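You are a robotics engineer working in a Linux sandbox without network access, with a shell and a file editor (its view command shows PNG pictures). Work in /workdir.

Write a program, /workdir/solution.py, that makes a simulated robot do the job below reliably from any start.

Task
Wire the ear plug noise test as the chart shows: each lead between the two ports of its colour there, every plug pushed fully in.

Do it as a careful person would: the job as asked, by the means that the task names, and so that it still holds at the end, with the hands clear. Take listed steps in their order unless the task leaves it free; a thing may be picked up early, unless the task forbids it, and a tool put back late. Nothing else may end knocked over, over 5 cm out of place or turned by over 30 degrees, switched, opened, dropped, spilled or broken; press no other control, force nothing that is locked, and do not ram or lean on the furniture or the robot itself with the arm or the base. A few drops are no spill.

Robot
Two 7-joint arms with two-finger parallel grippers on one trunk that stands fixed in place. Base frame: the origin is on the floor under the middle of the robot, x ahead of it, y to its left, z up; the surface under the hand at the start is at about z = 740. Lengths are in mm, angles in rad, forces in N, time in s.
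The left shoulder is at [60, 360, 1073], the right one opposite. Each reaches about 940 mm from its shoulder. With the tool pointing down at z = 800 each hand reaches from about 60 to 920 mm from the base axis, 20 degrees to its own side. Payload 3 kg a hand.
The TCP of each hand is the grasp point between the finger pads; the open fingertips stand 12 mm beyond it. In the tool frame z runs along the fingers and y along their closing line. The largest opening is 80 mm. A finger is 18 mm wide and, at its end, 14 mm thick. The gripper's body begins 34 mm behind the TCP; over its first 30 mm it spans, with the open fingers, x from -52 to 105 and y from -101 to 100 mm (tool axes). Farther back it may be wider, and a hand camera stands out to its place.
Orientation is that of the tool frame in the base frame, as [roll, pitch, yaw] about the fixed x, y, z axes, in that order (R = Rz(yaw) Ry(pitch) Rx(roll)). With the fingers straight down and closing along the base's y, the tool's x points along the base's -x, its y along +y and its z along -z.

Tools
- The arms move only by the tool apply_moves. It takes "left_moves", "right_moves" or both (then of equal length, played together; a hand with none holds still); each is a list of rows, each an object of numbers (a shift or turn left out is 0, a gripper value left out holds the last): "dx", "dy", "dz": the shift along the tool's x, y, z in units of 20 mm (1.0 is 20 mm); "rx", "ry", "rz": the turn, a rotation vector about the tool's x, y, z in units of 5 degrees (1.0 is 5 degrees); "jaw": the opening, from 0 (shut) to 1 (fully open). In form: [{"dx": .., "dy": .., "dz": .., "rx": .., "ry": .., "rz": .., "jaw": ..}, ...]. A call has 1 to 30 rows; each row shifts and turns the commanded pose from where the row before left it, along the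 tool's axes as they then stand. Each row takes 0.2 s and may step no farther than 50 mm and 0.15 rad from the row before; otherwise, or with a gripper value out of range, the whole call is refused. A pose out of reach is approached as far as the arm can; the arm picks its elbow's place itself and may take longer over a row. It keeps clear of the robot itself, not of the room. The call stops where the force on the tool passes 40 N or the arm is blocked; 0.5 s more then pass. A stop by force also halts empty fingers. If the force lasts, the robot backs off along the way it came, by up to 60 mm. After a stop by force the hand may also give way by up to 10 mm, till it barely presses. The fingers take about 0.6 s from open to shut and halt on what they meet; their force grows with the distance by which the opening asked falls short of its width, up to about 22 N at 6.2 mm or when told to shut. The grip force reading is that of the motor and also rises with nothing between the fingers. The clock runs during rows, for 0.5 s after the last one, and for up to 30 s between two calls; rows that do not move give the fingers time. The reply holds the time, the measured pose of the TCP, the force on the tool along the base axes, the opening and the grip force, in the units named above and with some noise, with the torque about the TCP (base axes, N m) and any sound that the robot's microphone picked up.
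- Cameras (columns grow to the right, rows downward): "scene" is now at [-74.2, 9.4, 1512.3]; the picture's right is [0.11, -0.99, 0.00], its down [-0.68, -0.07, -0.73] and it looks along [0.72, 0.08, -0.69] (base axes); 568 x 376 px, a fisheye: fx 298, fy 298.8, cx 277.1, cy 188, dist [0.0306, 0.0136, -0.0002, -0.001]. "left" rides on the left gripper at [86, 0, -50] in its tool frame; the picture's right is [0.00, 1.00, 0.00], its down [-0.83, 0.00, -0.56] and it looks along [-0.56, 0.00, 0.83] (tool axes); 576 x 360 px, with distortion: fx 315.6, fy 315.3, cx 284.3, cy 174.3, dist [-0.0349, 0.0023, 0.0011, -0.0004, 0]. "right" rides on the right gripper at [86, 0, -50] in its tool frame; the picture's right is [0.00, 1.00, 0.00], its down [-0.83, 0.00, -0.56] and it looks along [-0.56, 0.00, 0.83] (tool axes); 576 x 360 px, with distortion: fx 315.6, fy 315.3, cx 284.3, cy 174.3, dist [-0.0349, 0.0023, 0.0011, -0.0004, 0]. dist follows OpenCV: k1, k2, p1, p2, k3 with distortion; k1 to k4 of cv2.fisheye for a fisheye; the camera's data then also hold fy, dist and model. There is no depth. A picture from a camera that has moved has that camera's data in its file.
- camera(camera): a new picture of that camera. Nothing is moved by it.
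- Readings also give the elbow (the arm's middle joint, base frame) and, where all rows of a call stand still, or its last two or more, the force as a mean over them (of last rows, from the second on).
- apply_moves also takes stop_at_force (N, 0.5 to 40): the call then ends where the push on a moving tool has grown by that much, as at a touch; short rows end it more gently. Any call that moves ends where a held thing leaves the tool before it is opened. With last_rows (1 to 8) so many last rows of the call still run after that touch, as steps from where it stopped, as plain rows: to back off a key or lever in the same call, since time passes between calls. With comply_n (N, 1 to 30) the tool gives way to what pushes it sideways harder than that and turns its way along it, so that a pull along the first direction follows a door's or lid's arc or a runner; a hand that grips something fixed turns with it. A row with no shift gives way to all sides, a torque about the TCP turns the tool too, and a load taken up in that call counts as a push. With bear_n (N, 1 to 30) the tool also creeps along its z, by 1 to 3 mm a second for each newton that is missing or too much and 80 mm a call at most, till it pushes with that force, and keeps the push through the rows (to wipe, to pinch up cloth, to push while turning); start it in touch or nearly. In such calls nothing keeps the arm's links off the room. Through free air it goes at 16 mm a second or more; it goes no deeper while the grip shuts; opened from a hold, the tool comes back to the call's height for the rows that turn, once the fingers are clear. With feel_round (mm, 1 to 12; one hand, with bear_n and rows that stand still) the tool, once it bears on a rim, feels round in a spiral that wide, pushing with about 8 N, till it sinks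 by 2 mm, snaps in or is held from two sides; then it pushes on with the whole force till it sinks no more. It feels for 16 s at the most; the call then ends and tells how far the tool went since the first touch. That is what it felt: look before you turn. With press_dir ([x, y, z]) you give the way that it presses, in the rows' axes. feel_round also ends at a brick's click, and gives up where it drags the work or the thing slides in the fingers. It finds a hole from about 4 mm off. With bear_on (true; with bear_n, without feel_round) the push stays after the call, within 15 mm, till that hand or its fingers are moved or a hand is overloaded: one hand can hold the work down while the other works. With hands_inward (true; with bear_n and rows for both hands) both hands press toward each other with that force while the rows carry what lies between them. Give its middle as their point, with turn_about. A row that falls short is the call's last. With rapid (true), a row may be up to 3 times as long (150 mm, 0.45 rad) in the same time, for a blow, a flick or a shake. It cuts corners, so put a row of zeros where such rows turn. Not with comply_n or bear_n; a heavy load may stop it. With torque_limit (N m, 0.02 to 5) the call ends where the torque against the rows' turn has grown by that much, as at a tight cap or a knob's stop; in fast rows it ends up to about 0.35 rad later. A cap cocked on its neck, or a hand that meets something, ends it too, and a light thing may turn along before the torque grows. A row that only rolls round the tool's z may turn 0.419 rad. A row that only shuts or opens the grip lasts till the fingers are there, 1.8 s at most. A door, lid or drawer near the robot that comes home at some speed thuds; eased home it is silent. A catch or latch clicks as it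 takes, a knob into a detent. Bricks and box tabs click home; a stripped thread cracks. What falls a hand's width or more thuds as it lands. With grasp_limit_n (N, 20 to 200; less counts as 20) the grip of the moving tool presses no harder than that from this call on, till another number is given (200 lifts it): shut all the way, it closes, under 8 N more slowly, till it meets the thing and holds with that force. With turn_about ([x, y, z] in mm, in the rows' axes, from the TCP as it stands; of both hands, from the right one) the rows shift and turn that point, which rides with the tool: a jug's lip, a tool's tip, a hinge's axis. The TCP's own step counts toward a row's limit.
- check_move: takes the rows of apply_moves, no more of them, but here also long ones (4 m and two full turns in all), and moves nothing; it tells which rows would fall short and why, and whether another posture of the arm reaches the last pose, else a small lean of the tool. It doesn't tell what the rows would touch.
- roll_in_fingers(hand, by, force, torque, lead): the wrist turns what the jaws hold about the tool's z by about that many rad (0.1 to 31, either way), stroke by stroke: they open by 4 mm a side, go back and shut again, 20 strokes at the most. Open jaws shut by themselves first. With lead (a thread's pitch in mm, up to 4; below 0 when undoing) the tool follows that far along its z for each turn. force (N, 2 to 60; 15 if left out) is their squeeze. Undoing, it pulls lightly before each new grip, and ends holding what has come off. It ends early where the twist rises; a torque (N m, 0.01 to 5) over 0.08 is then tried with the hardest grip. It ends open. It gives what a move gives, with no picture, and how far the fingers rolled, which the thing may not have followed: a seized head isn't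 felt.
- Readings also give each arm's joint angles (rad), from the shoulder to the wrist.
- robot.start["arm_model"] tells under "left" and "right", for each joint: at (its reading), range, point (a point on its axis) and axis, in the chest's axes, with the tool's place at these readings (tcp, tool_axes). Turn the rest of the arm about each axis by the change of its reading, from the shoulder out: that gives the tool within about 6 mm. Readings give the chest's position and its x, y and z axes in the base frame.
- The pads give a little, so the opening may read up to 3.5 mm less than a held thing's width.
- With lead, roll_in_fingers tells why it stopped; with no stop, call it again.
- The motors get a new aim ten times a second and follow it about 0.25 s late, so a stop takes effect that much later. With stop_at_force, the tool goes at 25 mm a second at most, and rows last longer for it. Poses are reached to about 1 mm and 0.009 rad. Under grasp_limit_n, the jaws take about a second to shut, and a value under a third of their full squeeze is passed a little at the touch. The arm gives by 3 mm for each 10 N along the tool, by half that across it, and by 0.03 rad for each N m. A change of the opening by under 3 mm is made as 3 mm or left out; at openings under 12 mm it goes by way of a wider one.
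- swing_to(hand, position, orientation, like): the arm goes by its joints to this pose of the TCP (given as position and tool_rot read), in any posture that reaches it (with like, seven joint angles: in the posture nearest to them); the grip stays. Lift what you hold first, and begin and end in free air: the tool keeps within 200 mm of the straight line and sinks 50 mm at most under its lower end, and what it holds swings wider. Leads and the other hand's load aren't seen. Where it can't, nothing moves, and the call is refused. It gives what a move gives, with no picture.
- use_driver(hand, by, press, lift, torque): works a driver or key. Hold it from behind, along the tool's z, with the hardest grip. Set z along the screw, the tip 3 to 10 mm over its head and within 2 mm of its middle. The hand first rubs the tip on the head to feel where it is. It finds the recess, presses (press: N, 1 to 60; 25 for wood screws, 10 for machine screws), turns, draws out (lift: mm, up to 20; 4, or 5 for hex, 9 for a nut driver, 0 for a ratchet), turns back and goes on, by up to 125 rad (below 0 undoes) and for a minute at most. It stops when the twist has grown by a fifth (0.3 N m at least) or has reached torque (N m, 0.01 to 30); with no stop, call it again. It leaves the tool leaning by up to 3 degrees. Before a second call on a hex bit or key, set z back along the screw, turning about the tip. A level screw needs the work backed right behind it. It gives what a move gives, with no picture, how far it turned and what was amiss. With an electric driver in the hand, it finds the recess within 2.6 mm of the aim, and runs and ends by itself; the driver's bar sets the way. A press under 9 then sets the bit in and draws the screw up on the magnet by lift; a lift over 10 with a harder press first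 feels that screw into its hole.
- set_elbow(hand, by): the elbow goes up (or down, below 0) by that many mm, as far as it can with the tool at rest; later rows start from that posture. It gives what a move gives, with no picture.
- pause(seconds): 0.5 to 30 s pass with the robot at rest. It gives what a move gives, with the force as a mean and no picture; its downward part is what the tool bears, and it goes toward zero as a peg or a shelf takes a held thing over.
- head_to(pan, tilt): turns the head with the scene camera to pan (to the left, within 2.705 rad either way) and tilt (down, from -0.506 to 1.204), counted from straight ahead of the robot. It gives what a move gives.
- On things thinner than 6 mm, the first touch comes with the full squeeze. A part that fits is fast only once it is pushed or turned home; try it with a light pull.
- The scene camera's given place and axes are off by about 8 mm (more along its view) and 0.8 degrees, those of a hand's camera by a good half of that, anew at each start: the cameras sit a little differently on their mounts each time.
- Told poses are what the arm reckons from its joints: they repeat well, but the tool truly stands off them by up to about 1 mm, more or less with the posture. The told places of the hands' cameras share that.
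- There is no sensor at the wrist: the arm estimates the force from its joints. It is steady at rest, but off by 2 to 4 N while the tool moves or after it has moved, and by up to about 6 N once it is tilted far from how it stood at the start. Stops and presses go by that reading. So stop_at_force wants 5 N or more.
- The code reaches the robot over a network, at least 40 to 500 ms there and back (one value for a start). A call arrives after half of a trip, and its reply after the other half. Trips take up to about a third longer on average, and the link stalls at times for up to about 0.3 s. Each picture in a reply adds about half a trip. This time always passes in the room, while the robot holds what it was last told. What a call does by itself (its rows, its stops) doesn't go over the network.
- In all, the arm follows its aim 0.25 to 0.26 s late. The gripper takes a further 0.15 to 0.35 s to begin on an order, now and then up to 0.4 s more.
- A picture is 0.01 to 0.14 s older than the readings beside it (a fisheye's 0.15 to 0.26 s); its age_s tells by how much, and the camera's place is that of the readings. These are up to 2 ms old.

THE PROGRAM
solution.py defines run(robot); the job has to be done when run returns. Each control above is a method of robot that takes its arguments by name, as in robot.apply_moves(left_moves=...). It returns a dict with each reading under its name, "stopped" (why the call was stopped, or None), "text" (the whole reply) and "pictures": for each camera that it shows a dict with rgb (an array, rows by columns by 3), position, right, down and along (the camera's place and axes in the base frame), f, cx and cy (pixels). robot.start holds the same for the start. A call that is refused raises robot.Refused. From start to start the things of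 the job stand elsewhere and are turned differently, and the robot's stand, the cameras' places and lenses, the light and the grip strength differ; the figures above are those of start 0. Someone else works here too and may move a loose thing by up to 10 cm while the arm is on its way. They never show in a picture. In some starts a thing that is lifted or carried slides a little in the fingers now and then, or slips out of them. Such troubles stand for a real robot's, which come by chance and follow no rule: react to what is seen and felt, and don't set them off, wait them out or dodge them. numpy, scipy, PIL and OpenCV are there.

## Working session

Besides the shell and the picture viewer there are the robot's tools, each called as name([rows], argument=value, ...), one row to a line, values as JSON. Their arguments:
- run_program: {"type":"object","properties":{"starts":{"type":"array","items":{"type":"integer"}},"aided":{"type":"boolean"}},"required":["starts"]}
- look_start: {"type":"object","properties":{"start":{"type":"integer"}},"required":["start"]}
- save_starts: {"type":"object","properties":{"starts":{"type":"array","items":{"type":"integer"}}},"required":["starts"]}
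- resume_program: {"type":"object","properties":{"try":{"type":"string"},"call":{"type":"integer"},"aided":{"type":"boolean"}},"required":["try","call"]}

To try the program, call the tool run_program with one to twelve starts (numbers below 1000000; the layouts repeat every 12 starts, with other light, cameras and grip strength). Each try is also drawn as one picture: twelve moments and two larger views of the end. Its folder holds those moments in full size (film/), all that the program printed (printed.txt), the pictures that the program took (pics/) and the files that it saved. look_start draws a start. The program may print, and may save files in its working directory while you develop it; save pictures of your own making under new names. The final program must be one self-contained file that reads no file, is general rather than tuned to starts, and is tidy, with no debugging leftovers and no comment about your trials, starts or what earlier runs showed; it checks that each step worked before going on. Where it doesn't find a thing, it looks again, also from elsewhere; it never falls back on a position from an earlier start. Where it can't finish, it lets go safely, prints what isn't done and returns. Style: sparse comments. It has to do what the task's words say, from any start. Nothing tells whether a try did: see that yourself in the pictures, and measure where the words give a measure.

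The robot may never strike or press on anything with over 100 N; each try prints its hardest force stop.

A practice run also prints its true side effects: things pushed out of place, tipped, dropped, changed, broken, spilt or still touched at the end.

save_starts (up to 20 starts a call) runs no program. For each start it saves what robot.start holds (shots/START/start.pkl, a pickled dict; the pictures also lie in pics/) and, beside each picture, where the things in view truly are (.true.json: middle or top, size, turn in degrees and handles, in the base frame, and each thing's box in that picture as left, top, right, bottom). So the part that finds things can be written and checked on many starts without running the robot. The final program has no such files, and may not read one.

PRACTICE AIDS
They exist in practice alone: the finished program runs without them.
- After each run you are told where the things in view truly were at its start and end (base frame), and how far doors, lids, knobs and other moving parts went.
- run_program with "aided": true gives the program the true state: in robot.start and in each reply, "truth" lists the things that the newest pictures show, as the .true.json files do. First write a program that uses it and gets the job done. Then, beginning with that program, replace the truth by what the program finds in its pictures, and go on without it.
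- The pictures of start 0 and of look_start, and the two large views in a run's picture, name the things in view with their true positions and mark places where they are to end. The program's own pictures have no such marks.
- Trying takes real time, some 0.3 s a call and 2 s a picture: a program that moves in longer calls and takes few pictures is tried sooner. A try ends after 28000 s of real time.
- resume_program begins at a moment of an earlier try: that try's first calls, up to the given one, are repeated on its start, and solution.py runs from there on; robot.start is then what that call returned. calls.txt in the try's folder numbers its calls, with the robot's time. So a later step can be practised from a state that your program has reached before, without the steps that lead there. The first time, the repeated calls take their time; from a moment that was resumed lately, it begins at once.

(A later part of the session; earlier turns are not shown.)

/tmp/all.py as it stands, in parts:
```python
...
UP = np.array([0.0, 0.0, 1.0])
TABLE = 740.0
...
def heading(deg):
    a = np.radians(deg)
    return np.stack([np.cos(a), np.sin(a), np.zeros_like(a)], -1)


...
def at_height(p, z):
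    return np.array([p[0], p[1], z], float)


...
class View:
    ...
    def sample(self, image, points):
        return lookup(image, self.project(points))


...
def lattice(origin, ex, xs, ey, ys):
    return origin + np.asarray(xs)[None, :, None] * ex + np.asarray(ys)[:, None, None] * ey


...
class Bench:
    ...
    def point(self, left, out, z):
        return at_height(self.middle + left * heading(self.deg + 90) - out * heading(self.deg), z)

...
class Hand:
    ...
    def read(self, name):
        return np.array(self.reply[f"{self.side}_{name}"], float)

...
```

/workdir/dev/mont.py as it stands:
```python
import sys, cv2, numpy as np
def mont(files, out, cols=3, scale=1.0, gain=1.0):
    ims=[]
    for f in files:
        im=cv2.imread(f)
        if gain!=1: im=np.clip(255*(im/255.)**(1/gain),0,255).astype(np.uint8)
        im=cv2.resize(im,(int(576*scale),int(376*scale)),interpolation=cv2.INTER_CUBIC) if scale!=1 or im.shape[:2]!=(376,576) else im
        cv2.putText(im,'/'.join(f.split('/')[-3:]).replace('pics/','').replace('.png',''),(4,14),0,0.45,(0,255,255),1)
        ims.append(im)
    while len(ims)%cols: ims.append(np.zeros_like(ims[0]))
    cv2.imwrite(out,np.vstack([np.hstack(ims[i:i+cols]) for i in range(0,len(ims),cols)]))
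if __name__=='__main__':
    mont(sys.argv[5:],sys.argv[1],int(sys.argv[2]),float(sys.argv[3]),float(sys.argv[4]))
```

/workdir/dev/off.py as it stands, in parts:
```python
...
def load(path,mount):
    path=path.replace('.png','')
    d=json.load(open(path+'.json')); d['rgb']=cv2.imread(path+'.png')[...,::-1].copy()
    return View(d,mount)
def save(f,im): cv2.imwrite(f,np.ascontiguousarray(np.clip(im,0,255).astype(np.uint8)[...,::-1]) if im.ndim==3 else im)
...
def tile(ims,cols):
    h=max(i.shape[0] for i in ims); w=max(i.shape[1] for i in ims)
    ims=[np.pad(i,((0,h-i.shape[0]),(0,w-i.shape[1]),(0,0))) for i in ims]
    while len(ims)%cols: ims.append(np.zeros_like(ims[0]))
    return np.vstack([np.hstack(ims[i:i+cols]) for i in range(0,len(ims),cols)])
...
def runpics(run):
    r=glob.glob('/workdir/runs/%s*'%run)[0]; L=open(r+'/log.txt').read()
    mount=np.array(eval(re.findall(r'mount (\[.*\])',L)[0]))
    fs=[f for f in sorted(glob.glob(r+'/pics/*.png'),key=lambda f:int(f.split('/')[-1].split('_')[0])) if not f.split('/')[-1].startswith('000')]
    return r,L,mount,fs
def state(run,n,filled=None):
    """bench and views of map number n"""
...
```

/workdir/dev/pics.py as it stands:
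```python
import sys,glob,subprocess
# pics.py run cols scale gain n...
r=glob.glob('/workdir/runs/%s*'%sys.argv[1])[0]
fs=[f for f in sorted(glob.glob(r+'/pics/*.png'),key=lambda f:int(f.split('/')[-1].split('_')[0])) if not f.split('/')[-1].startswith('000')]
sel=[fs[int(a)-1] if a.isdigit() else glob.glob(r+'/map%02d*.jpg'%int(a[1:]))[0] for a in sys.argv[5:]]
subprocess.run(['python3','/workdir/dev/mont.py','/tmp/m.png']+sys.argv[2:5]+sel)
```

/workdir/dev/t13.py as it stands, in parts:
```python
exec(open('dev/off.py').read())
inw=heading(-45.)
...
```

View /tmp/m.png

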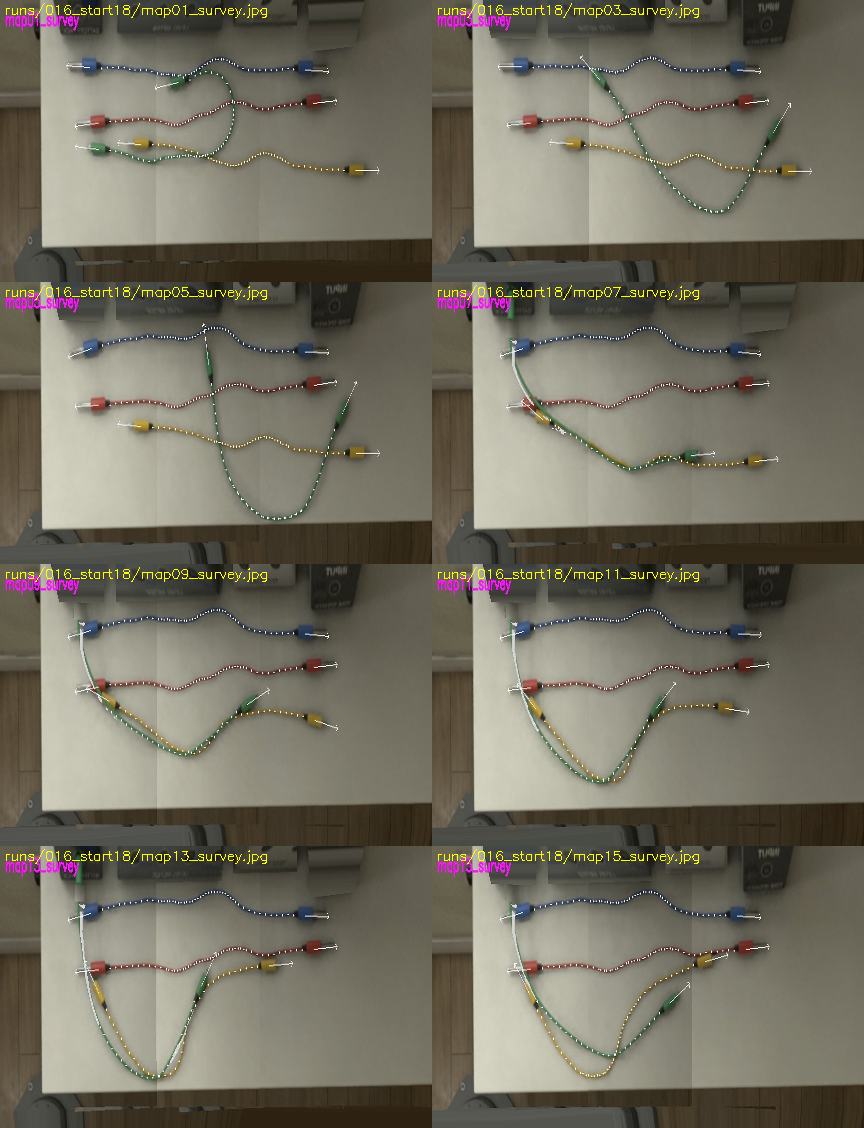

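```bash
cd /workdir && grep -n "MAP\|SETBACK\| lay \| grip " runs/016_start12/log.txt | tail -38 | cut -c1-60 | awk '{printf "%s | ", $0} END {print ""}' | sed 's/clock [0-9.]*//g'; for r in 12 16 17; do grep -B6 "SETBACK the fingers met" runs/016_start$r/log.txt | grep "down:\|MAP" ; grep "MAP\|SETBACK the fingers met" runs/016_start$r/log.txt | grep -B1 SETBACK | grep MAP; done
```

```text
608:MAP map30_survey  | 644:MAP map31_survey  | 648:MAP map32_close  | 649:  lay green at (92, 102, 15) | 679:MAP map33_survey  | 683:MAP map34_close  | 684:  lay green at (-72, 168, -1) | 695:SETBACK the fingers met something above the table | 712:MAP map35_survey  | 716:MAP map36_close  | 717:  lay green at (54, 83, -2) | 747:MAP map37_survey  | 751:MAP map38_close  | 752:  lay green at (-41, 185, 6) | 764:SETBACK the green lead is not in the fingers | 783:MAP map39_survey  | 787:MAP map40_close  | 788:  lay green at (-41, 185, 6) | 818:MAP map41_survey  | 822:MAP map42_close  | 823:  lay green at (-41, 185, 6) | 854:MAP map43_survey  | 858:MAP map44_close  | 859:  lay green at (-47, 185, 6) | 887:MAP map45_survey  | 891:MAP map46_close  | 892:  lay green at (-66, 163, -2) | 922:MAP map47_survey  | 926:MAP map48_close  | 927:  lay green at (-41, 185, 6) | 954:MAP map49_survey  | 958:MAP map50_close  | 959:  grip green [505.3 186.4 754.9] 54 -> level meter POWER | 978:SETBACK the green plug has slipped in the fingers | 996:MAP map51_survey  | 1000:MAP map52_close  | 1001:  grip green [502.5 192.  754.9] 53 -> level meter POWE | 1046:MAP map53_survey  | 
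  down: off [ 1.1 -1.3  5.6]
  down: off [ 0.6 -1.2  9.5]
MAP map14_close clock 382.1
MAP map34_close clock 974.5
  down: off [ 0.5  0.4 99.1]
MAP map12_close clock 419.6
  down: off [ 0.  -0.4  5.6]
MAP map08_close clock 230.7
```

```bash
cd /workdir && python3 dev/pics.py 016_start12 2 0.75 1.5 m14 m30 m32 m34 m38 m42 m46 m50 && cp /tmp/m.png /tmp/m1.png; python3 dev/pics.py 016_start16 2 0.75 1.5 m12 && cp /tmp/m.png /tmp/m2.png;  python3 dev/pics.py 016_start17 2 0.75 1.5 m8; python3 -c "
import cv2,numpy as np
a=cv2.imread('/tmp/m1.png');b=cv2.imread('/tmp/m2.png');c=cv2.imread('/tmp/m.png');w=a.shape[1]//2
cv2.imwrite('/tmp/m.png',np.vstack([a,np.hstack([b[:,:w],c[:,:w]])]))"; grep -A14 "MAP map12" runs/016_start16/log.txt | cut -c1-260
```

```text
MAP map12_close clock 419.6
  lay red at (103, 95, -5)
  pinch 210.0 106.0 deg 57 tilt 0 open 22 over -17 fwd True cost 1.6
   play 2 {} [787.1 326.7 887. ] F [-1.5  2.   1.7] op 21.7 q [ 0.3  0.8 -0.3  1.4  0.3  1.   0.9]  
   play 1 {} [787.6 327.9 886.1] F [-0.4  2.3  0.3] op 21.7 q [ 0.3  0.8 -0.3  1.4  0.3  1.   0.9]  
   play 12 {'stop_at_force': 9} [788.2 327.7 851.1] F [-1.5  0.4  0.8] op 21.7 q [ 0.3  0.8 -0.3  1.4  0.3  0.9  0.9]  stopped in row 5 (left hand): TOUCH; the commanded pose now lies on the row's line, as far along as the tool got
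  down: off [ 0.5  0.4 99.1]
SETBACK the fingers met something above the table
  picture 47 left
   play 2 {} [788.1 326.9 876.4] F [-0.2  1.2  1.6] op 21.7 q [ 0.3  0.8 -0.3  1.4  0.3  1.   0.9]  
   play 4 {} [745.9 369.5 969.7] F [-2.   2.6  1.8] op 21.7 q [ 0.3  0.5 -0.4  1.6  0.2  1.   0.9]  
   swing [-0.4  0.3 -0.6] [0.  0.2 0.1] q [ 0.1  0.6 -0.1  1.3 -0.1  1.4 -0.8] 
  picture 48 left
   swing [ 0.1 -0.   0. ] [0.  0.3 0.3] q [ 0.3  0.2 -0.   2.  -0.1  1.2 -0.5] 
  picture 49 left
```

View /tmp/m.png

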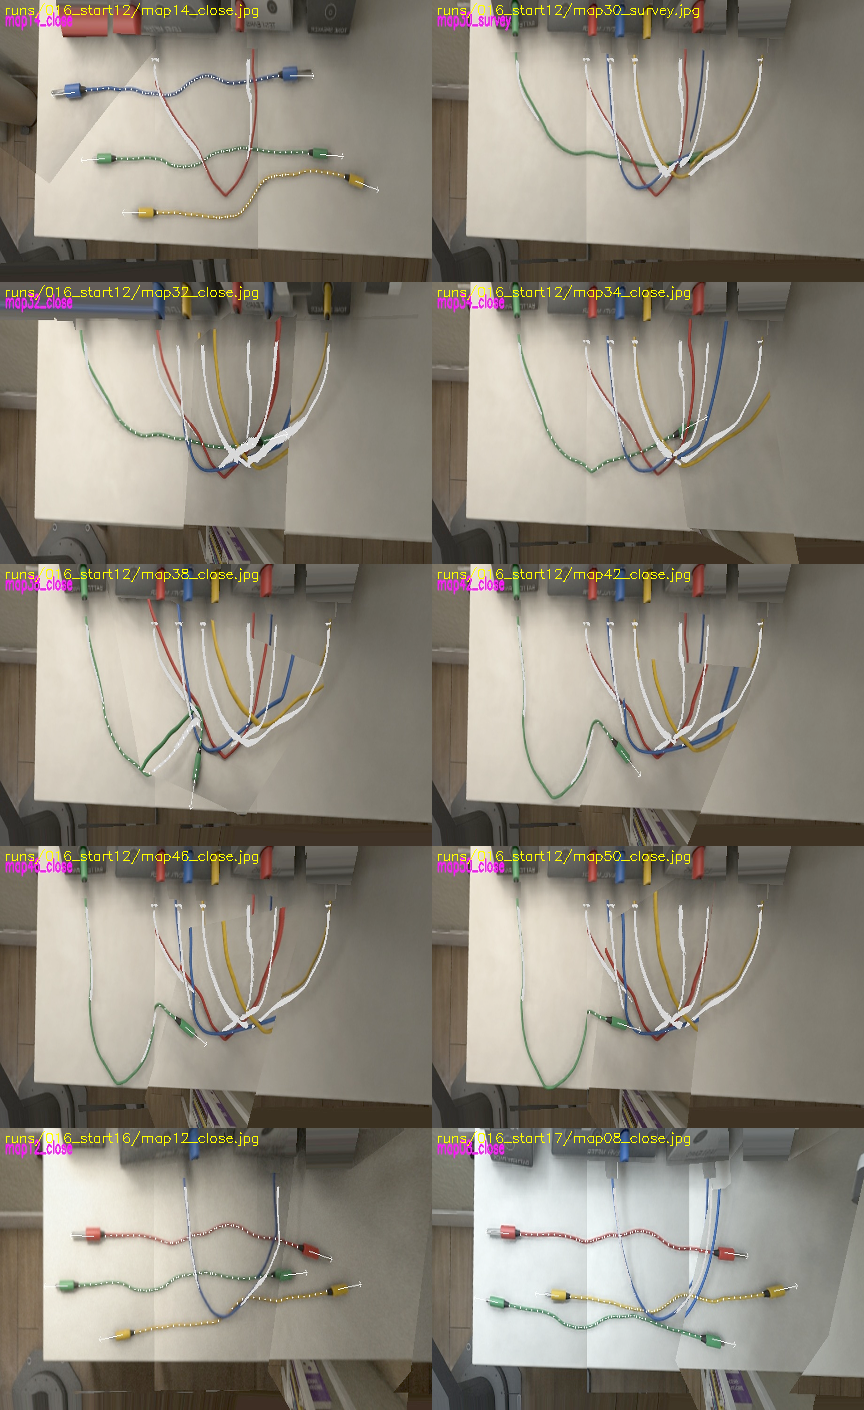

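```bash
cd /workdir && cat > dev/t14.py <<'E'
exec(open('dev/off.py').read())
r,L,mount,fs=runpics('016_start18')
b,V,st=state('016_start18',1)
inw=heading(-45.); left=heading(45.)
ims=[]
def grid(im,z0,step):
    im=np.ascontiguousarray(np.clip(im*1.6,0,255).astype(np.uint8))
    for z in range(0,130,20):
        y=int((z0-z)*step); cv2.line(im,(0,y),(25,y),(255,0,0),1); cv2.putText(im,str(z),(28,y+4),0,.4,(255,255,0),1)
    return im
for n,l0 in ((5,330),(10,-330)):
    v=load(fs[n-1],mount)
    o=b.point(l0,0,TABLE); o=o+(554-o@inw)*inw
    P=lattice(o,left,np.arange(-110,110,.5),UP,np.arange(130,-20,-.5)); ims.append(grid(v.sample(v.rgb,P),130,2))
for n,d in ((8,2),(7,1),(5,0),(10,3)):
    v=load(fs[n-1],mount); D=b.devices[d]
    P=lattice(at_height(D.face,TABLE),heading(D.deg+90),np.arange(-115,115,.5),UP,np.arange(130,-20,-.5)); ims.append(grid(v.sample(v.rgb,P),130,2))
save('/tmp/m.png',tile(ims,3))
E
python3 dev/t14.py
```

```text
(no output)
```

View /tmp/m.png

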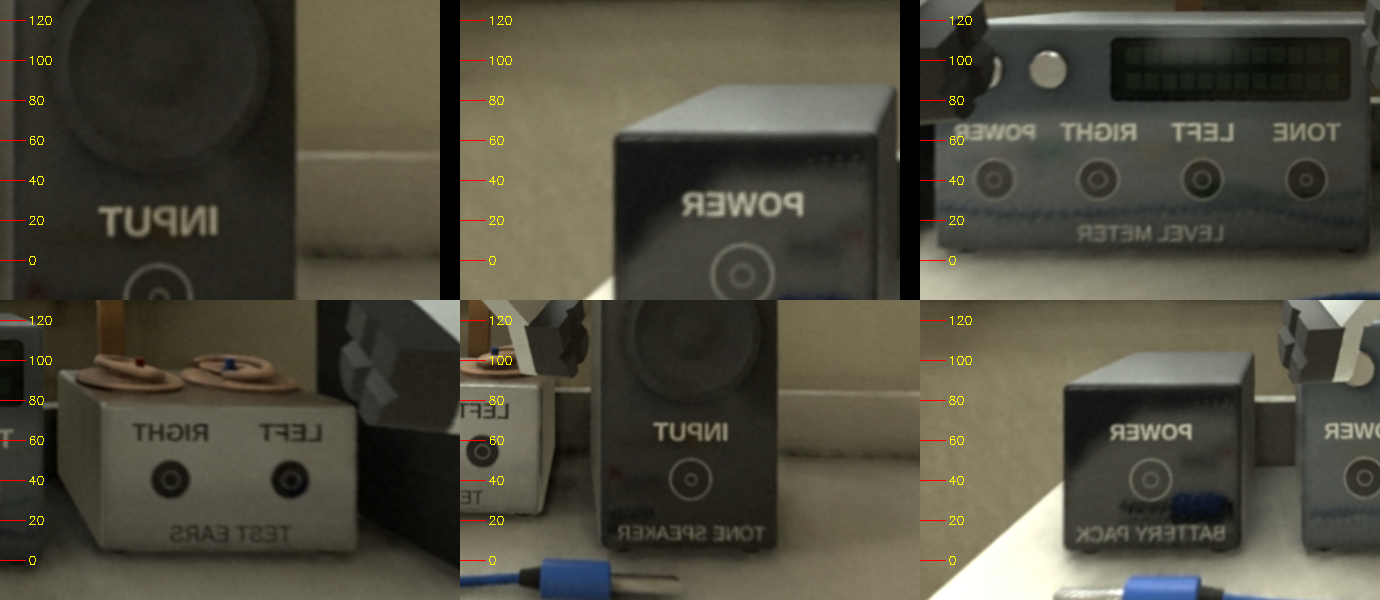

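```bash
cd /workdir && wc -l src/*.py && cat src/a_geom.py src/b_sock.py src/c_row.py
```

```text
  155 src/a_geom.py
   48 src/b_sock.py
   87 src/c_row.py
   73 src/d_bench.py
  186 src/e_map.py
   18 src/f_chart.py
  179 src/g_hand.py
  155 src/h_plan.py
  498 src/i_job.py
 1399 total
"""Wire the ear plug noise test: four leads, eight plugs, as the chart shows."""
from collections import Counter, namedtuple
from contextlib import suppress
from itertools import product

import cv2
import numpy as np
from scipy import ndimage
from scipy.optimize import least_squares
from scipy.spatial.transform import Rotation

UP = np.array([0.0, 0.0, 1.0])
TABLE = 740.0
SOCKET_HEIGHT = 40.5
RING = 10.0
BODY = 30.0
RELIEF = 10.0
CABLE_RADIUS = 2.2
CABLE_LENGTH = 390.0

Kind = namedtuple("Kind", "radius pin")
JACK, MINI, POWER = Kind(7.5, 30.0), Kind(6.0, 14.0), Kind(6.0, 10.0)

# Name, width, depth, height and sockets (name, place to the left of the middle, plug), from left to right.
DEVICES = (
    ("speaker", 90, 100, 153, (("INPUT", 0, MINI),)),
    ("test ears", 130, 100, 94, (("LEFT", 30, JACK), ("RIGHT", -30, JACK))),
    ("level meter", 220, 108, 118, (("TONE", 78, MINI), ("LEFT", 26, JACK), ("RIGHT", -26, JACK), ("POWER", -78, POWER))),
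    ("battery pack", 90, 110, 88, (("POWER", 0, POWER),)),
)

# Hue, hue tolerance (degrees) and full strength in log chroma.
PIGMENTS = {"red": (35, 18, 1.3), "yellow": (84, 11, 1.6), "green": (172, 28, 0.62), "blue": (243, 22, 1.1)}


class Setback(Exception):
    """A step did not work; the job goes on from a new look."""


np.set_printoptions(precision=1, suppress=True, linewidth=200)  #DBG
def log(*a, quiet=False):  #DBG
    with open('log.txt', 'a') as f: print(*a, file=f)  #DBG
def heading(deg):
    a = np.radians(deg)
    return np.stack([np.cos(a), np.sin(a), np.zeros_like(a)], -1)


def bearing(v):
    return float(np.degrees(np.arctan2(v[1], v[0])))


def wrap(deg):
    return (deg + 180.0) % 360.0 - 180.0


def at_height(p, z):
    return np.array([p[0], p[1], z], float)


def tool(deg, tilt):
    """Tool axes with the fingers leaning by `tilt` toward the bearing `deg`, the camera trailing."""
    angles = np.stack(np.broadcast_arrays(deg, np.negative(tilt)), -1)
    return Rotation.from_euler("ZY", angles, degrees=True).as_matrix() @ np.diag([-1.0, 1.0, -1.0])


def chroma(rgb):
    """Colour without brightness, taking the lighter half of the picture as grey."""
    r, g, b = np.moveaxis(np.log(cv2.GaussianBlur(rgb, (0, 0), 0.7) + 4), -1, 0)
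    c = np.dstack([0.866 * (r - g), (r + g) / 2 - b])
    return c - np.median(c[g >= np.median(g)], 0)


def stand_out(c, width):
    """Chroma less that of the surroundings, so that only narrow things keep theirs."""
    coded = np.clip(c * 100 + 128, 0, 255).astype(np.uint8)
    return c - (np.dstack([cv2.medianBlur(coded[..., i].copy(), width) for i in (0, 1)]) - 127.5) / 100


def tint(c, colour):
    """How strongly the chroma `c` shows a colour: about 1 on it, 0.3 at its edge."""
    hue, tolerance, full = PIGMENTS[colour]
    off = np.abs(wrap(np.degrees(np.arctan2(c[..., 1], c[..., 0])) - hue))
    return (np.hypot(c[..., 0], c[..., 1]) / full * np.clip(3 - 2 * off / tolerance, 0, 1)).astype(np.float32)


class View:
    """A picture with its camera; `mount` is the shared correction of the camera's told place."""

    def __init__(self, pic, mount):
        self.pic, self.mount = pic, mount
        self.rgb = np.asarray(pic["rgb"], np.float32)
        self.log = np.log(cv2.GaussianBlur(self.rgb.mean(2), (0, 0), 0.6) + 8)
        self.chroma = chroma(self.rgb)
        self.told = np.array(pic["position"], float)
        self.told_axes = Rotation.from_matrix(np.column_stack([pic["right"], pic["down"], pic["along"]])).as_matrix()
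        self.dist = np.array(pic["dist"], float)
        self.fisheye = pic["model"] == "fisheye"
        self.K = np.array([[pic["f"], 0, pic["cx"]], [0, pic["fy"], pic["cy"]], [0, 0, 1]], float)

    @property
    def eye(self):
        return self.told + self.told_axes @ self.mount[:3]

    @property
    def axes(self):
        return self.told_axes @ Rotation.from_rotvec(self.mount[3:]).as_matrix()

    def project(self, points):
        q = (np.asarray(points, float) - self.eye) @ self.axes
        x, y, z, k = q[..., 0], q[..., 1], q[..., 2], self.dist
        if self.fisheye:
            r = np.maximum(np.hypot(x, y), 1e-9)
            t = np.arctan2(r, z)
            s = t * (1 + t**2 * (k[0] + t**2 * (k[1] + t**2 * (k[2] + t**2 * k[3])))) / r
            a, b = x * s, y * s
        else:
            z = np.maximum(z, 0.3 * np.hypot(x, y) + 1e-3)
            x, y = x / z, y / z
            r2 = np.minimum(x * x + y * y, 3.0)
            s = 1 + r2 * (k[0] + r2 * (k[1] + r2 * k[4]))
            a = x * s + 2 * k[2] * x * y + k[3] * (r2 + 2 * x * x)
            b = y * s + k[2] * (r2 + 2 * y * y) + 2 * k[3] * x * y
        return np.stack([self.K[0, 0] * a + self.K[0, 2], self.K[1, 1] * b + self.K[1, 2]], -1)

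    def rays(self, pixels):
        undistort = cv2.fisheye.undistortPoints if self.fisheye else cv2.undistortPoints
        xy = undistort(np.asarray(pixels, float).reshape(-1, 1, 2), self.K, self.dist)[:, 0]
        d = np.column_stack([xy, np.ones(len(xy))]) @ self.axes.T
        return d / np.linalg.norm(d, axis=1, keepdims=True)

    def on_plane(self, pixels, point, normal):
        d = self.rays(pixels)
        return self.eye + d * ((point - self.eye) @ normal / (d @ normal))[:, None]

    def shows(self, points, margin=4):
        """True where points fall in the picture, clear of the band that the fingers may cover."""
        u, v = np.moveaxis(self.project(points), -1, 0)
        h, w = self.log.shape
        return (u > margin) & (u < w - margin) & (v > margin) & (v < (h if self.fisheye else 0.77 * h) - margin)

    def sample(self, image, points):
        return lookup(image, self.project(points))


def lookup(image, pixels):
    flat = np.asarray(pixels, np.float32).reshape(-1, 2)
    padded = np.zeros((-(-len(flat) // 1024) * 1024, 2), np.float32)
    padded[:len(flat)] = flat
    out = cv2.remap(image, padded.reshape(-1, 1024, 2), None, cv2.INTER_LINEAR, borderMode=cv2.BORDER_REPLICATE)
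    return out.reshape((-1,) + image.shape[2:])[:len(flat)].reshape(pixels.shape[:-1] + image.shape[2:])


def lattice(origin, ex, xs, ey, ys):
    return origin + np.asarray(xs)[None, :, None] * ex + np.asarray(ys)[:, None, None] * ey


def ring_score(view, centres, deg):
    """How much each point looks like the middle of a socket on an upright face (about 1 at best)."""
    mid = view.project(centres)
    side, up = view.project(centres + heading(deg + 90)) - mid, view.project(centres + UP) - mid
    total = 0
    for t in np.arange(20) * np.pi / 10:
        spoke = side * np.cos(t) + up * np.sin(t)
        core, small, wide, gap, rim = (lookup(view.log, mid + r * spoke) for r in (0.5, 2.6, 3.9, 7.4, RING))
        total = total + 1.2 * np.tanh((rim - gap) / 0.1) + 0.8 * np.tanh((np.maximum(small, wide) - np.maximum(gap, core)) / 0.1)
    return total / 40


def ring_centre(view, centre, deg):
    """The pixel about which the socket near `centre` is most nearly round, and how round that is."""
    t = np.arange(60) * np.pi / 30
    spokes = np.cos(t)[:, None] * heading(deg + 90) + np.sin(t)[:, None] * UP
    radii = np.arange(1.0, 12.6, 0.25)
    for _ in range(8):
        points = centre + spokes[:, None] * radii[:, None]
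        polar = view.sample(view.log, points)
        polar = polar - ndimage.gaussian_filter1d(polar, 6, axis=1, mode="nearest")
        profile = np.median(polar, 0)
        slope = np.gradient(profile, radii)
        likeness = polar @ profile / (np.linalg.norm(polar, axis=1) * np.linalg.norm(profile) + 1e-9)
        shift = -(polar @ slope) / (np.maximum(polar @ profile / (profile @ profile + 1e-9), 0.5) * (slope @ slope) + 1e-9)
        weight = np.clip(likeness - 0.3, 0.01, 1) * view.shows(points[:, -1], 0)
        design = np.column_stack([np.cos(t), np.sin(t), np.ones(len(t))])
        fit = np.zeros(3)
        for _ in range(3):
            w = weight / np.sqrt(1 + ((shift - design @ fit) / 0.4) ** 2)
            fit = np.linalg.lstsq(design * w[:, None], shift * w, rcond=None)[0]
        centre = centre + np.clip(fit[0], -1, 1) * heading(deg + 90) + np.clip(fit[1], -1, 1) * UP
    return view.project(centre), float(np.percentile(likeness, 45))


def find_rings(view, origin, deg, across, deep, z):
    """Pixels of the sockets in a picture, searched for at height z round `origin`."""
    points = lattice(at_height(origin, z), heading(deg + 90), np.arange(-across, across, 0.9),
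                     heading(deg), np.arange(-deep, deep, 1.5))
    seen = view.shows(points, 14) & ((points - view.eye) @ heading(deg) > 60)
    if not seen.any():
        return []
    score = np.zeros(seen.shape)
    score[seen] = ring_score(view, points[seen], deg)
    peaks = (score == ndimage.maximum_filter(score, 25)) & (score > 0.4)
    return [ring_centre(view, p, deg) + (s,) for p, s in zip(points[peaks], score[peaks])]



def peaks(image, spacing, least):
    """Rows and columns of the local maxima, strongest first."""
    rows, cols = np.nonzero((image == ndimage.maximum_filter(image, spacing)) & (image > least))
    order = np.argsort(-image[rows, cols])
    return rows[order], cols[order]


def rough_layout(view):
    """Middle of the leads and the bearing across them, away from the robot, from a head picture."""
    points = lattice(UP * (TABLE + 6), heading(0), np.arange(150, 1100, 2.0), heading(90), np.arange(-900, 900, 2.0))
    c = cv2.GaussianBlur(view.sample(view.chroma, points), (0, 0), 2.0)
    narrow, pairs = stand_out(c, 21), []
    for colour in PIGMENTS:
        strength = np.minimum(tint(narrow, colour), tint(c, colour)) * view.shows(points)
        rows, cols = peaks(strength, 15, 0.12)
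        spots = list(zip(points[rows[:4], cols[:4]], strength[rows[:4], cols[:4]]))
        ends = [(min(sa, sb), a, b) for i, (a, sa) in enumerate(spots) for b, sb in spots[:i]
                if 250 < np.linalg.norm(a - b) < 520]
        if ends:
            pairs.append(max(ends, key=lambda e: e[0])[1:])
    if len(pairs) < 2:
        return None
    pairs = np.array(pairs)
    middles, spans = pairs.mean(1), pairs[:, 0] - pairs[:, 1]
    spans /= np.linalg.norm(spans, axis=1, keepdims=True)
    alike = (np.abs(spans @ spans.T) > 0.8) & (np.linalg.norm(middles[:, None] - middles, axis=2) < 230)
    group = alike[alike.sum(1).argmax()]
    if group.sum() < 2:
        return None
    middle, across = middles[group].mean(0), np.linalg.svd(spans[group, :2])[2][1]
    return at_height(middle, TABLE), bearing(across * np.sign(across @ middle[:2]))


def gather(sightings):
    """Groups (view, pixel) sightings by socket; gives each group with its place."""
    groups = []
    for view, pixel in sightings:
        place = view.on_plane(pixel, UP * (TABLE + SOCKET_HEIGHT), UP)[0]
        gaps = [np.linalg.norm(np.mean(g[1], 0) - place) for g in groups]
        if not gaps or min(gaps) > 25:
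            groups.append(([], []))
            gaps.append(0)
        seen, places = groups[int(np.argmin(gaps))]
        seen.append((view, pixel))
        places.append(place)
    return [(seen, np.mean(places, 0)) for seen, places in groups if len(seen) > 1]


def adjust(groups, mount=None):
    """Places of the sockets that best explain the sightings; refines the camera's `mount` too, if given."""
    free = 0 if mount is None else 6

    def errors(x):
        if free:
            mount[:] = x[:6]
        places = x[free:].reshape(-1, 3)
        pixels = [view.project(place) - pixel for (seen, _), place in zip(groups, places) for view, pixel in seen]
        priors = [(places[:, 2] - TABLE - SOCKET_HEIGHT) / 1.5, x[:free] / np.repeat([12, 0.02], 3)[:free]]
        return np.concatenate(pixels + priors)

    start = np.concatenate(([mount] if free else []) + [place for _, place in groups])
    best = least_squares(errors, start, loss="soft_l1", f_scale=0.6, x_scale="jac").x
    errors(best)
    return best[free:].reshape(-1, 3)


def face_bearing(views, middle, width, guess):
    """The bearing into a device's face at which its print agrees best between the views."""
    views = [v for v in views if v.shows(middle, 20)]
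    xs, zs = np.arange(4 - width / 2, width / 2 - 4, 0.6), np.arange(-35, 30, 0.6)

    def agreement(deg):
        points = lattice(middle, heading(deg + 90), xs, UP, zs)
        prints = []
        for view in views:
            patch = view.sample(view.log, points)
            patch = cv2.GaussianBlur(patch, (0, 0), 1.0) - cv2.GaussianBlur(patch, (0, 0), 3.5)
            patch = np.tanh(patch / 0.06) * view.shows(points)
            prints.append(patch.ravel() / (np.linalg.norm(patch) + 1e-9))
        return np.sum(np.sum(prints, 0) ** 2)

    for step in (3.0, 0.5):
        tries = guess + step * np.arange(-7, 8)
        guess = tries[np.argmax([agreement(deg) for deg in tries])]
    return guess
```

```bash
cd /workdir && cat src/d_bench.py src/e_map.py
```

```text
class Socket:
    def __init__(self, device, name, offset, kind):
        self.device, self.offset, self.kind = device, offset, kind
        self.name = f"{device.name} {name}"
        self.colour, self.filled, self.home = None, False, False
        self.proud = 0.0

    @property
    def place(self):
        return self.device.face + self.offset * heading(self.device.deg + 90)

    def out(self, mm):
        return self.place - mm * heading(self.device.deg)


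class Device:
    def __init__(self, name, width, depth, height, sockets):
        self.name, self.width, self.depth, self.height = name, width, depth, height
        self.sockets = [Socket(self, *s) for s in sockets]
        self.face, self.deg = None, None


class Block(namedtuple("Block", "front deg width depth low high")):
    """An upright box, given by the middle of its front and the bearing into it."""

    def distance(self, points):
        """How far points are from the box, or from the column beneath it; negative inside."""
        q = points - self.front
        side = np.abs(q @ heading(self.deg + 90)) - self.width / 2
        deep = np.abs(q @ heading(self.deg) - self.depth / 2) - self.depth / 2
        return np.maximum(np.maximum(side, deep), points[..., 2] - self.high)

    def corners(self):
        return np.array([at_height(self.front + s * self.width / 2 * heading(self.deg + 90) + d * heading(self.deg), z)
                         for s in (-1, 1) for d in (0, self.depth) for z in (self.low, self.high)])


class Bench:
    """The row of devices; `middle` lies on the line of their faces and `deg` is the bearing into them."""

    def __init__(self, middle, deg):
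        self.middle, self.deg = middle, deg
        self.devices = [Device(*d) for d in DEVICES]
        self.sockets = [s for d in self.devices for s in d.sockets]

    def point(self, left, out, z):
        return at_height(self.middle + left * heading(self.deg + 90) - out * heading(self.deg), z)

    def left(self, points):
        return (points - self.middle) @ heading(self.deg + 90)

    def out(self, points):
        return (self.middle - points) @ heading(self.deg)

    def align(self, places):
        """Lays the row's line through these places of sockets."""
        self.deg -= np.degrees(np.arctan(np.polyfit(self.left(places), -self.out(places), 1)[0]))
        along = self.left(places)
        self.middle = self.point((along.min() + along.max()) / 2, self.out(places).mean(), TABLE)

    def blocks(self):
        found = [Block(d.face, d.deg, d.width, d.depth, TABLE, TABLE + d.height) for d in self.devices if d.face is not None]
        chart, reach = Block(self.point(0, -95, TABLE), self.deg, 700, 100, TABLE, TABLE + 400), BODY + RELIEF
        return found + [chart] + [Block(s.out(reach), s.device.deg, 17, reach, s.place[2] - 8.5, s.place[2] + 8.5)
                                  for s in self.sockets if s.filled]

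    def distance(self, points):
        return np.min([block.distance(points) for block in self.blocks()], 0)

    def pair(self, colour):
        return [s for s in self.sockets if s.colour == colour]


Plug = namedtuple("Plug", "colour middle deg score cable")


def outline_score(view, colour, middles, degs, radius):
    """How well level plug bodies at these poses fit the edge of their colour in a picture (1 at best)."""
    axis = heading(degs)[:, None]
    sight = (middles - view.eye)[:, None]
    side = np.cross(axis, sight)
    side /= np.linalg.norm(side, axis=2, keepdims=True)
    rim = np.cross(side, axis)
    rim *= -np.sign(np.sum(rim * sight, 2, keepdims=True) * np.sum(axis * sight, 2, keepdims=True) + 1e-9)
    run, arc = np.linspace(-0.9, 0.9, 8), np.radians(np.linspace(25, 155, 6))
    on_axis = np.concatenate([run, run, np.ones(6), -np.ones(6)])[:, None]
    on_side = np.concatenate([np.ones(8), -np.ones(8), np.cos(arc), np.cos(arc)])[:, None]
    on_rim = np.concatenate([np.zeros(16), np.sin(arc), -np.sin(arc)])[:, None]
    outward = np.where(np.abs(on_axis) == 1, on_axis * axis, on_side * side)
    edge = middles[:, None] + on_axis * BODY / 2 * axis + radius * (on_side * side + on_rim * rim)
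    steps = np.array([0.5, 1.2, 2.2, 3.4])
    points = edge[:, :, None] + outward[:, :, None] * np.concatenate([-steps, steps])[:, None]
    cover = np.clip(tint(view.sample(view.chroma, points), colour) / 0.6, 0, 1)
    return (cover[..., :4] - cover[..., 4:]).mean((1, 2))


def fit_plug(view, colour, start, radius):
    """Middle, bearing of the pin and score of the plug that lies near `start`."""
    middle, deg = at_height(start, TABLE + radius), 0.0
    for shift, turns in ((3.0, np.arange(0, 180, 15)), (1.5, 5 * np.arange(-2, 3)), (0.5, 2 * np.arange(-2, 3)),
                         (0.2, 0.7 * np.arange(-2, 3))):
        dx, dy, turn = (g.ravel() for g in np.meshgrid(np.arange(-2, 3), np.arange(-2, 3), turns))
        middles = middle + shift * np.column_stack([dx, dy, 0 * dx])
        scores = outline_score(view, colour, middles, deg + turn, radius)
        middle, deg = middles[scores.argmax()], deg + turn[scores.argmax()]

    def tail(d):
        """Evidence of the dark relief and of the cable on the side that `d` points to."""
        cable = lattice(middle, heading(d + 90), np.arange(-7, 7.1), heading(d), np.arange(28, 40, 2.0))
        relief = lattice(middle, heading(d + 90), np.arange(-2.5, 2.6), heading(d), np.arange(18, 23.0))
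        return tint(view.sample(view.chroma, cable), colour).max(1).mean() - 0.6 * view.sample(view.log, relief).mean()

    return middle, wrap(deg + 180 * (tail(deg) > tail(deg + 180))), scores.max()


def fit_seated(view, socket):
    """How far a plug stands out of a socket beyond its seat, and the score of that fit."""
    deg = socket.device.deg
    proud, side = (g.ravel() for g in np.meshgrid(np.arange(-14, socket.kind.pin, 0.5), np.arange(-5, 5.1, 0.5)))
    middles = socket.out(BODY / 2) - np.outer(proud, heading(deg)) + np.outer(side, heading(deg + 90))
    scores = outline_score(view, socket.colour, middles, np.full(len(middles), deg), socket.kind.radius)
    return proud[scores.argmax()], scores.max()


def fit_held(view, colour, centre, deg, radius):
    """Middle of the rear face of a plug that is seen from behind near `centre`, and the score of that fit."""
    arc, steps = np.radians(np.arange(-40, 221, 10)), np.array([0.25, 0.6, 1.1])
    spokes = np.outer(np.cos(arc), heading(deg + 90)) + np.outer(np.sin(arc), UP)
    rim = spokes[:, None] * (radius + np.concatenate([-steps, steps]))[:, None]
    grid = np.array(list(product(range(-4, 5), repeat=3))) @ np.array([2 * heading(deg), 0.6 * heading(deg + 90), UP])
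    for scale in (1.0, 0.3, 0.1):
        centres = centre + scale * grid
        cover = np.clip(tint(view.sample(view.chroma, centres[:, None, None] + rim), colour) / 0.6, 0, 1)
        scores = (cover[..., :3] - cover[..., 3:]).mean((1, 2))
        centre = centres[scores.argmax()]
    return centre, scores.max()


class TableMap:
    """The leads as they lie before the devices, at 1 mm a cell, from a row of pictures and maybe a `close` one."""

    def __init__(self, bench, views, close=None):
        self.bench, self.views = bench, views
        self.corner = np.array([-520.0, -40.0])
        self.points = lattice(bench.point(*self.corner, TABLE + 3), heading(bench.deg + 90), np.arange(1040),
                              -heading(bench.deg), np.arange(400))
        self.sources = views + ([close] if close else [])
        chromas = np.array([view.sample(view.chroma, self.points) for view in self.sources])
        shown = np.array([view.shows(self.points) for view in self.sources])
        distances = np.array([np.where(seen & ~self.hidden(view), np.linalg.norm(self.points - view.eye, axis=2), np.inf)
                              for view, seen in zip(self.sources, shown)])
        self.source, self.seen = distances.argmin(0), np.isfinite(distances.min(0))
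        c = np.take_along_axis(chromas, self.source[None, ..., None], 0)[0] * self.seen[..., None]
        narrow = stand_out(c, 51)
        self.tints = {k: np.minimum(tint(narrow, k), tint(c, k)) for k in PIGMENTS}
        aloft = np.zeros(self.seen.shape, bool)
        for colour in {s.colour for s in bench.sockets if s.filled}:
            layers = tint(chromas[:len(views)], colour) * shown[:len(views)]
            flat = np.where(shown[:len(views)].sum(0) > 1, cv2.dilate(self.match(layers, (0, 3, 6)), np.ones((3, 3))), 1)
            flat = np.minimum(self.tints[colour], flat)
            raised = self.match(layers * (self.gap_to(flat > 0.3) > 4), range(9, 42, 3)) * (bench.out(self.points) > 30)
            self.tints[colour] = np.maximum(flat, raised)
            aloft |= raised > 0.3
        self.plugs = [p for colour in PIGMENTS for p in self.find_plugs(colour)]
        self.gaps = {k: self.gap_to(self.cells_of(k)) for k in PIGMENTS}
        self.gap_aloft = self.gap_to(aloft)

    def match(self, layers, heights):
        """Where two of the pictures' layers agree on a thing at one of these heights."""
        matches = []
        for height in heights:
            warped = []
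            for view, layer in zip(self.views, layers):
                scale = 1 / (1 - height / (view.eye[2] - TABLE - 3))
                warp = np.column_stack([scale * np.eye(2), (1 - scale) * self.cell(view.eye)])
                warped.append(cv2.warpAffine(layer, warp, layer.shape[::-1], flags=cv2.INTER_LINEAR | cv2.WARP_INVERSE_MAP))
            matches.append(np.sort(warped, 0)[-2])
        return np.max(matches, 0)

    def cell(self, points):
        return np.stack([self.bench.left(points), self.bench.out(points)], -1) - self.corner

    def at(self, image, points):
        return lookup(image, self.cell(points))

    def draw(self, mask, points):
        cv2.fillConvexPoly(mask, cv2.convexHull(np.round(self.cell(points)).astype(np.int32)), 1)

    def hidden(self, view):
        mask = np.zeros(self.points.shape[:2], np.uint8)
        for block in self.bench.blocks():
            rays = block.corners() - view.eye
            self.draw(mask, view.eye + rays * ((TABLE - view.eye[2]) / np.minimum(rays[:, 2], -20))[:, None])
        return cv2.dilate(mask, np.ones((5, 5), np.uint8)) > 0

    def footprint(self, plugs):
        mask = np.zeros(self.points.shape[:2], np.uint8)
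        for plug in plugs:
            kind = self.bench.pair(plug.colour)[0].kind
            for back, front, half in ((-BODY / 2, BODY / 2, kind.radius), (-BODY / 2 - RELIEF, BODY / 2 + kind.pin, 3.5)):
                self.draw(mask, lattice(plug.middle, heading(plug.deg), [back, front],
                                        heading(plug.deg + 90), [-half, half]).reshape(-1, 3))
        return mask > 0

    def cells_of(self, colour):
        labels, _ = ndimage.label(self.tints[colour] > 0.24, np.ones((3, 3)))
        large = np.bincount(labels.ravel()) > 25
        return (large[labels] & (labels > 0)) | self.footprint([p for p in self.plugs if p.colour == colour])

    @staticmethod
    def gap_to(mask):
        return np.minimum(cv2.distanceTransform((~mask).astype(np.uint8), cv2.DIST_L2, 5), 500)

    def gap_to_plugs(self, but=None):
        return self.gap_to(self.footprint([p for p in self.plugs if p is not but]))

    def gap(self, but=None):
        """Distance of each cell from the nearest lead, leaving out the one of colour `but`."""
        return np.min([g for colour, g in self.gaps.items() if colour != but], 0)

    def mate(self, plug):
        return next((p for p in self.plugs if p.colour == plug.colour and p is not plug), None)

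    def lead(self, colour):
        """Points of a loose lead, 1 mm apart."""
        cables = [np.vstack([p.middle, p.cable]) for p in self.plugs if p.colour == colour]
        return np.vstack([c[:-1] + f * np.diff(c, axis=0) for c in cables for f in (0, 0.25, 0.5, 0.75)])

    def lies_on(self, top, colour):
        points = self.lead(colour)
        return (self.at(self.tints[top], points) > np.maximum(self.at(self.tints[colour], points), 0.25)).sum() >= 3

    def find_plugs(self, colour):
        pair = self.bench.pair(colour)
        rows, cols = peaks(cv2.GaussianBlur(np.clip(self.tints[colour] / 0.6, 0, 1), (0, 0), 4.5), 21, 0.42)
        found = []
        for r, k in zip(rows[:7], cols[:7]):
            if self.seen[r, k]:
                found.append(fit_plug(self.sources[self.source[r, k]], colour, self.points[r, k], pair[0].kind.radius))
        plugs = []
        for middle, deg, score in sorted(found, key=lambda f: -f[2]):
            if score > 0.42 and all(np.linalg.norm(middle - p.middle) > 11 for p in plugs):
                plugs.append(Plug(colour, middle, deg, score, self.trace(colour, middle, deg)))
        return plugs[:sum(not s.filled for s in pair)]

    def trace(self, colour, middle, deg):
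        """Points of the cable, 4 mm apart, from the end of a plug's relief on."""
        image = cv2.GaussianBlur(np.minimum(self.tints[colour], 0.8), (0, 0), 1.0)
        deg, turns, ahead = deg + 180, np.arange(-30, 31, 2.0), np.arange(3.0, 16.0, 2.0)
        path, blind = [at_height(middle + (BODY / 2 + RELIEF) * heading(deg), TABLE + CABLE_RADIUS)], 0
        while len(path) < 75 and blind < 6:
            support = self.at(image, path[-1] + heading(deg + turns)[:, None] * ahead[:, None]).mean(1)
            best = np.argmax(support - 0.002 * np.abs(turns))
            deg += turns[best]
            path.append(path[-1] + 4 * heading(deg))
            blind = 0 if self.at(image, path[-1]) > 0.15 else blind + 1
        return np.array(path[:len(path) - blind])
```

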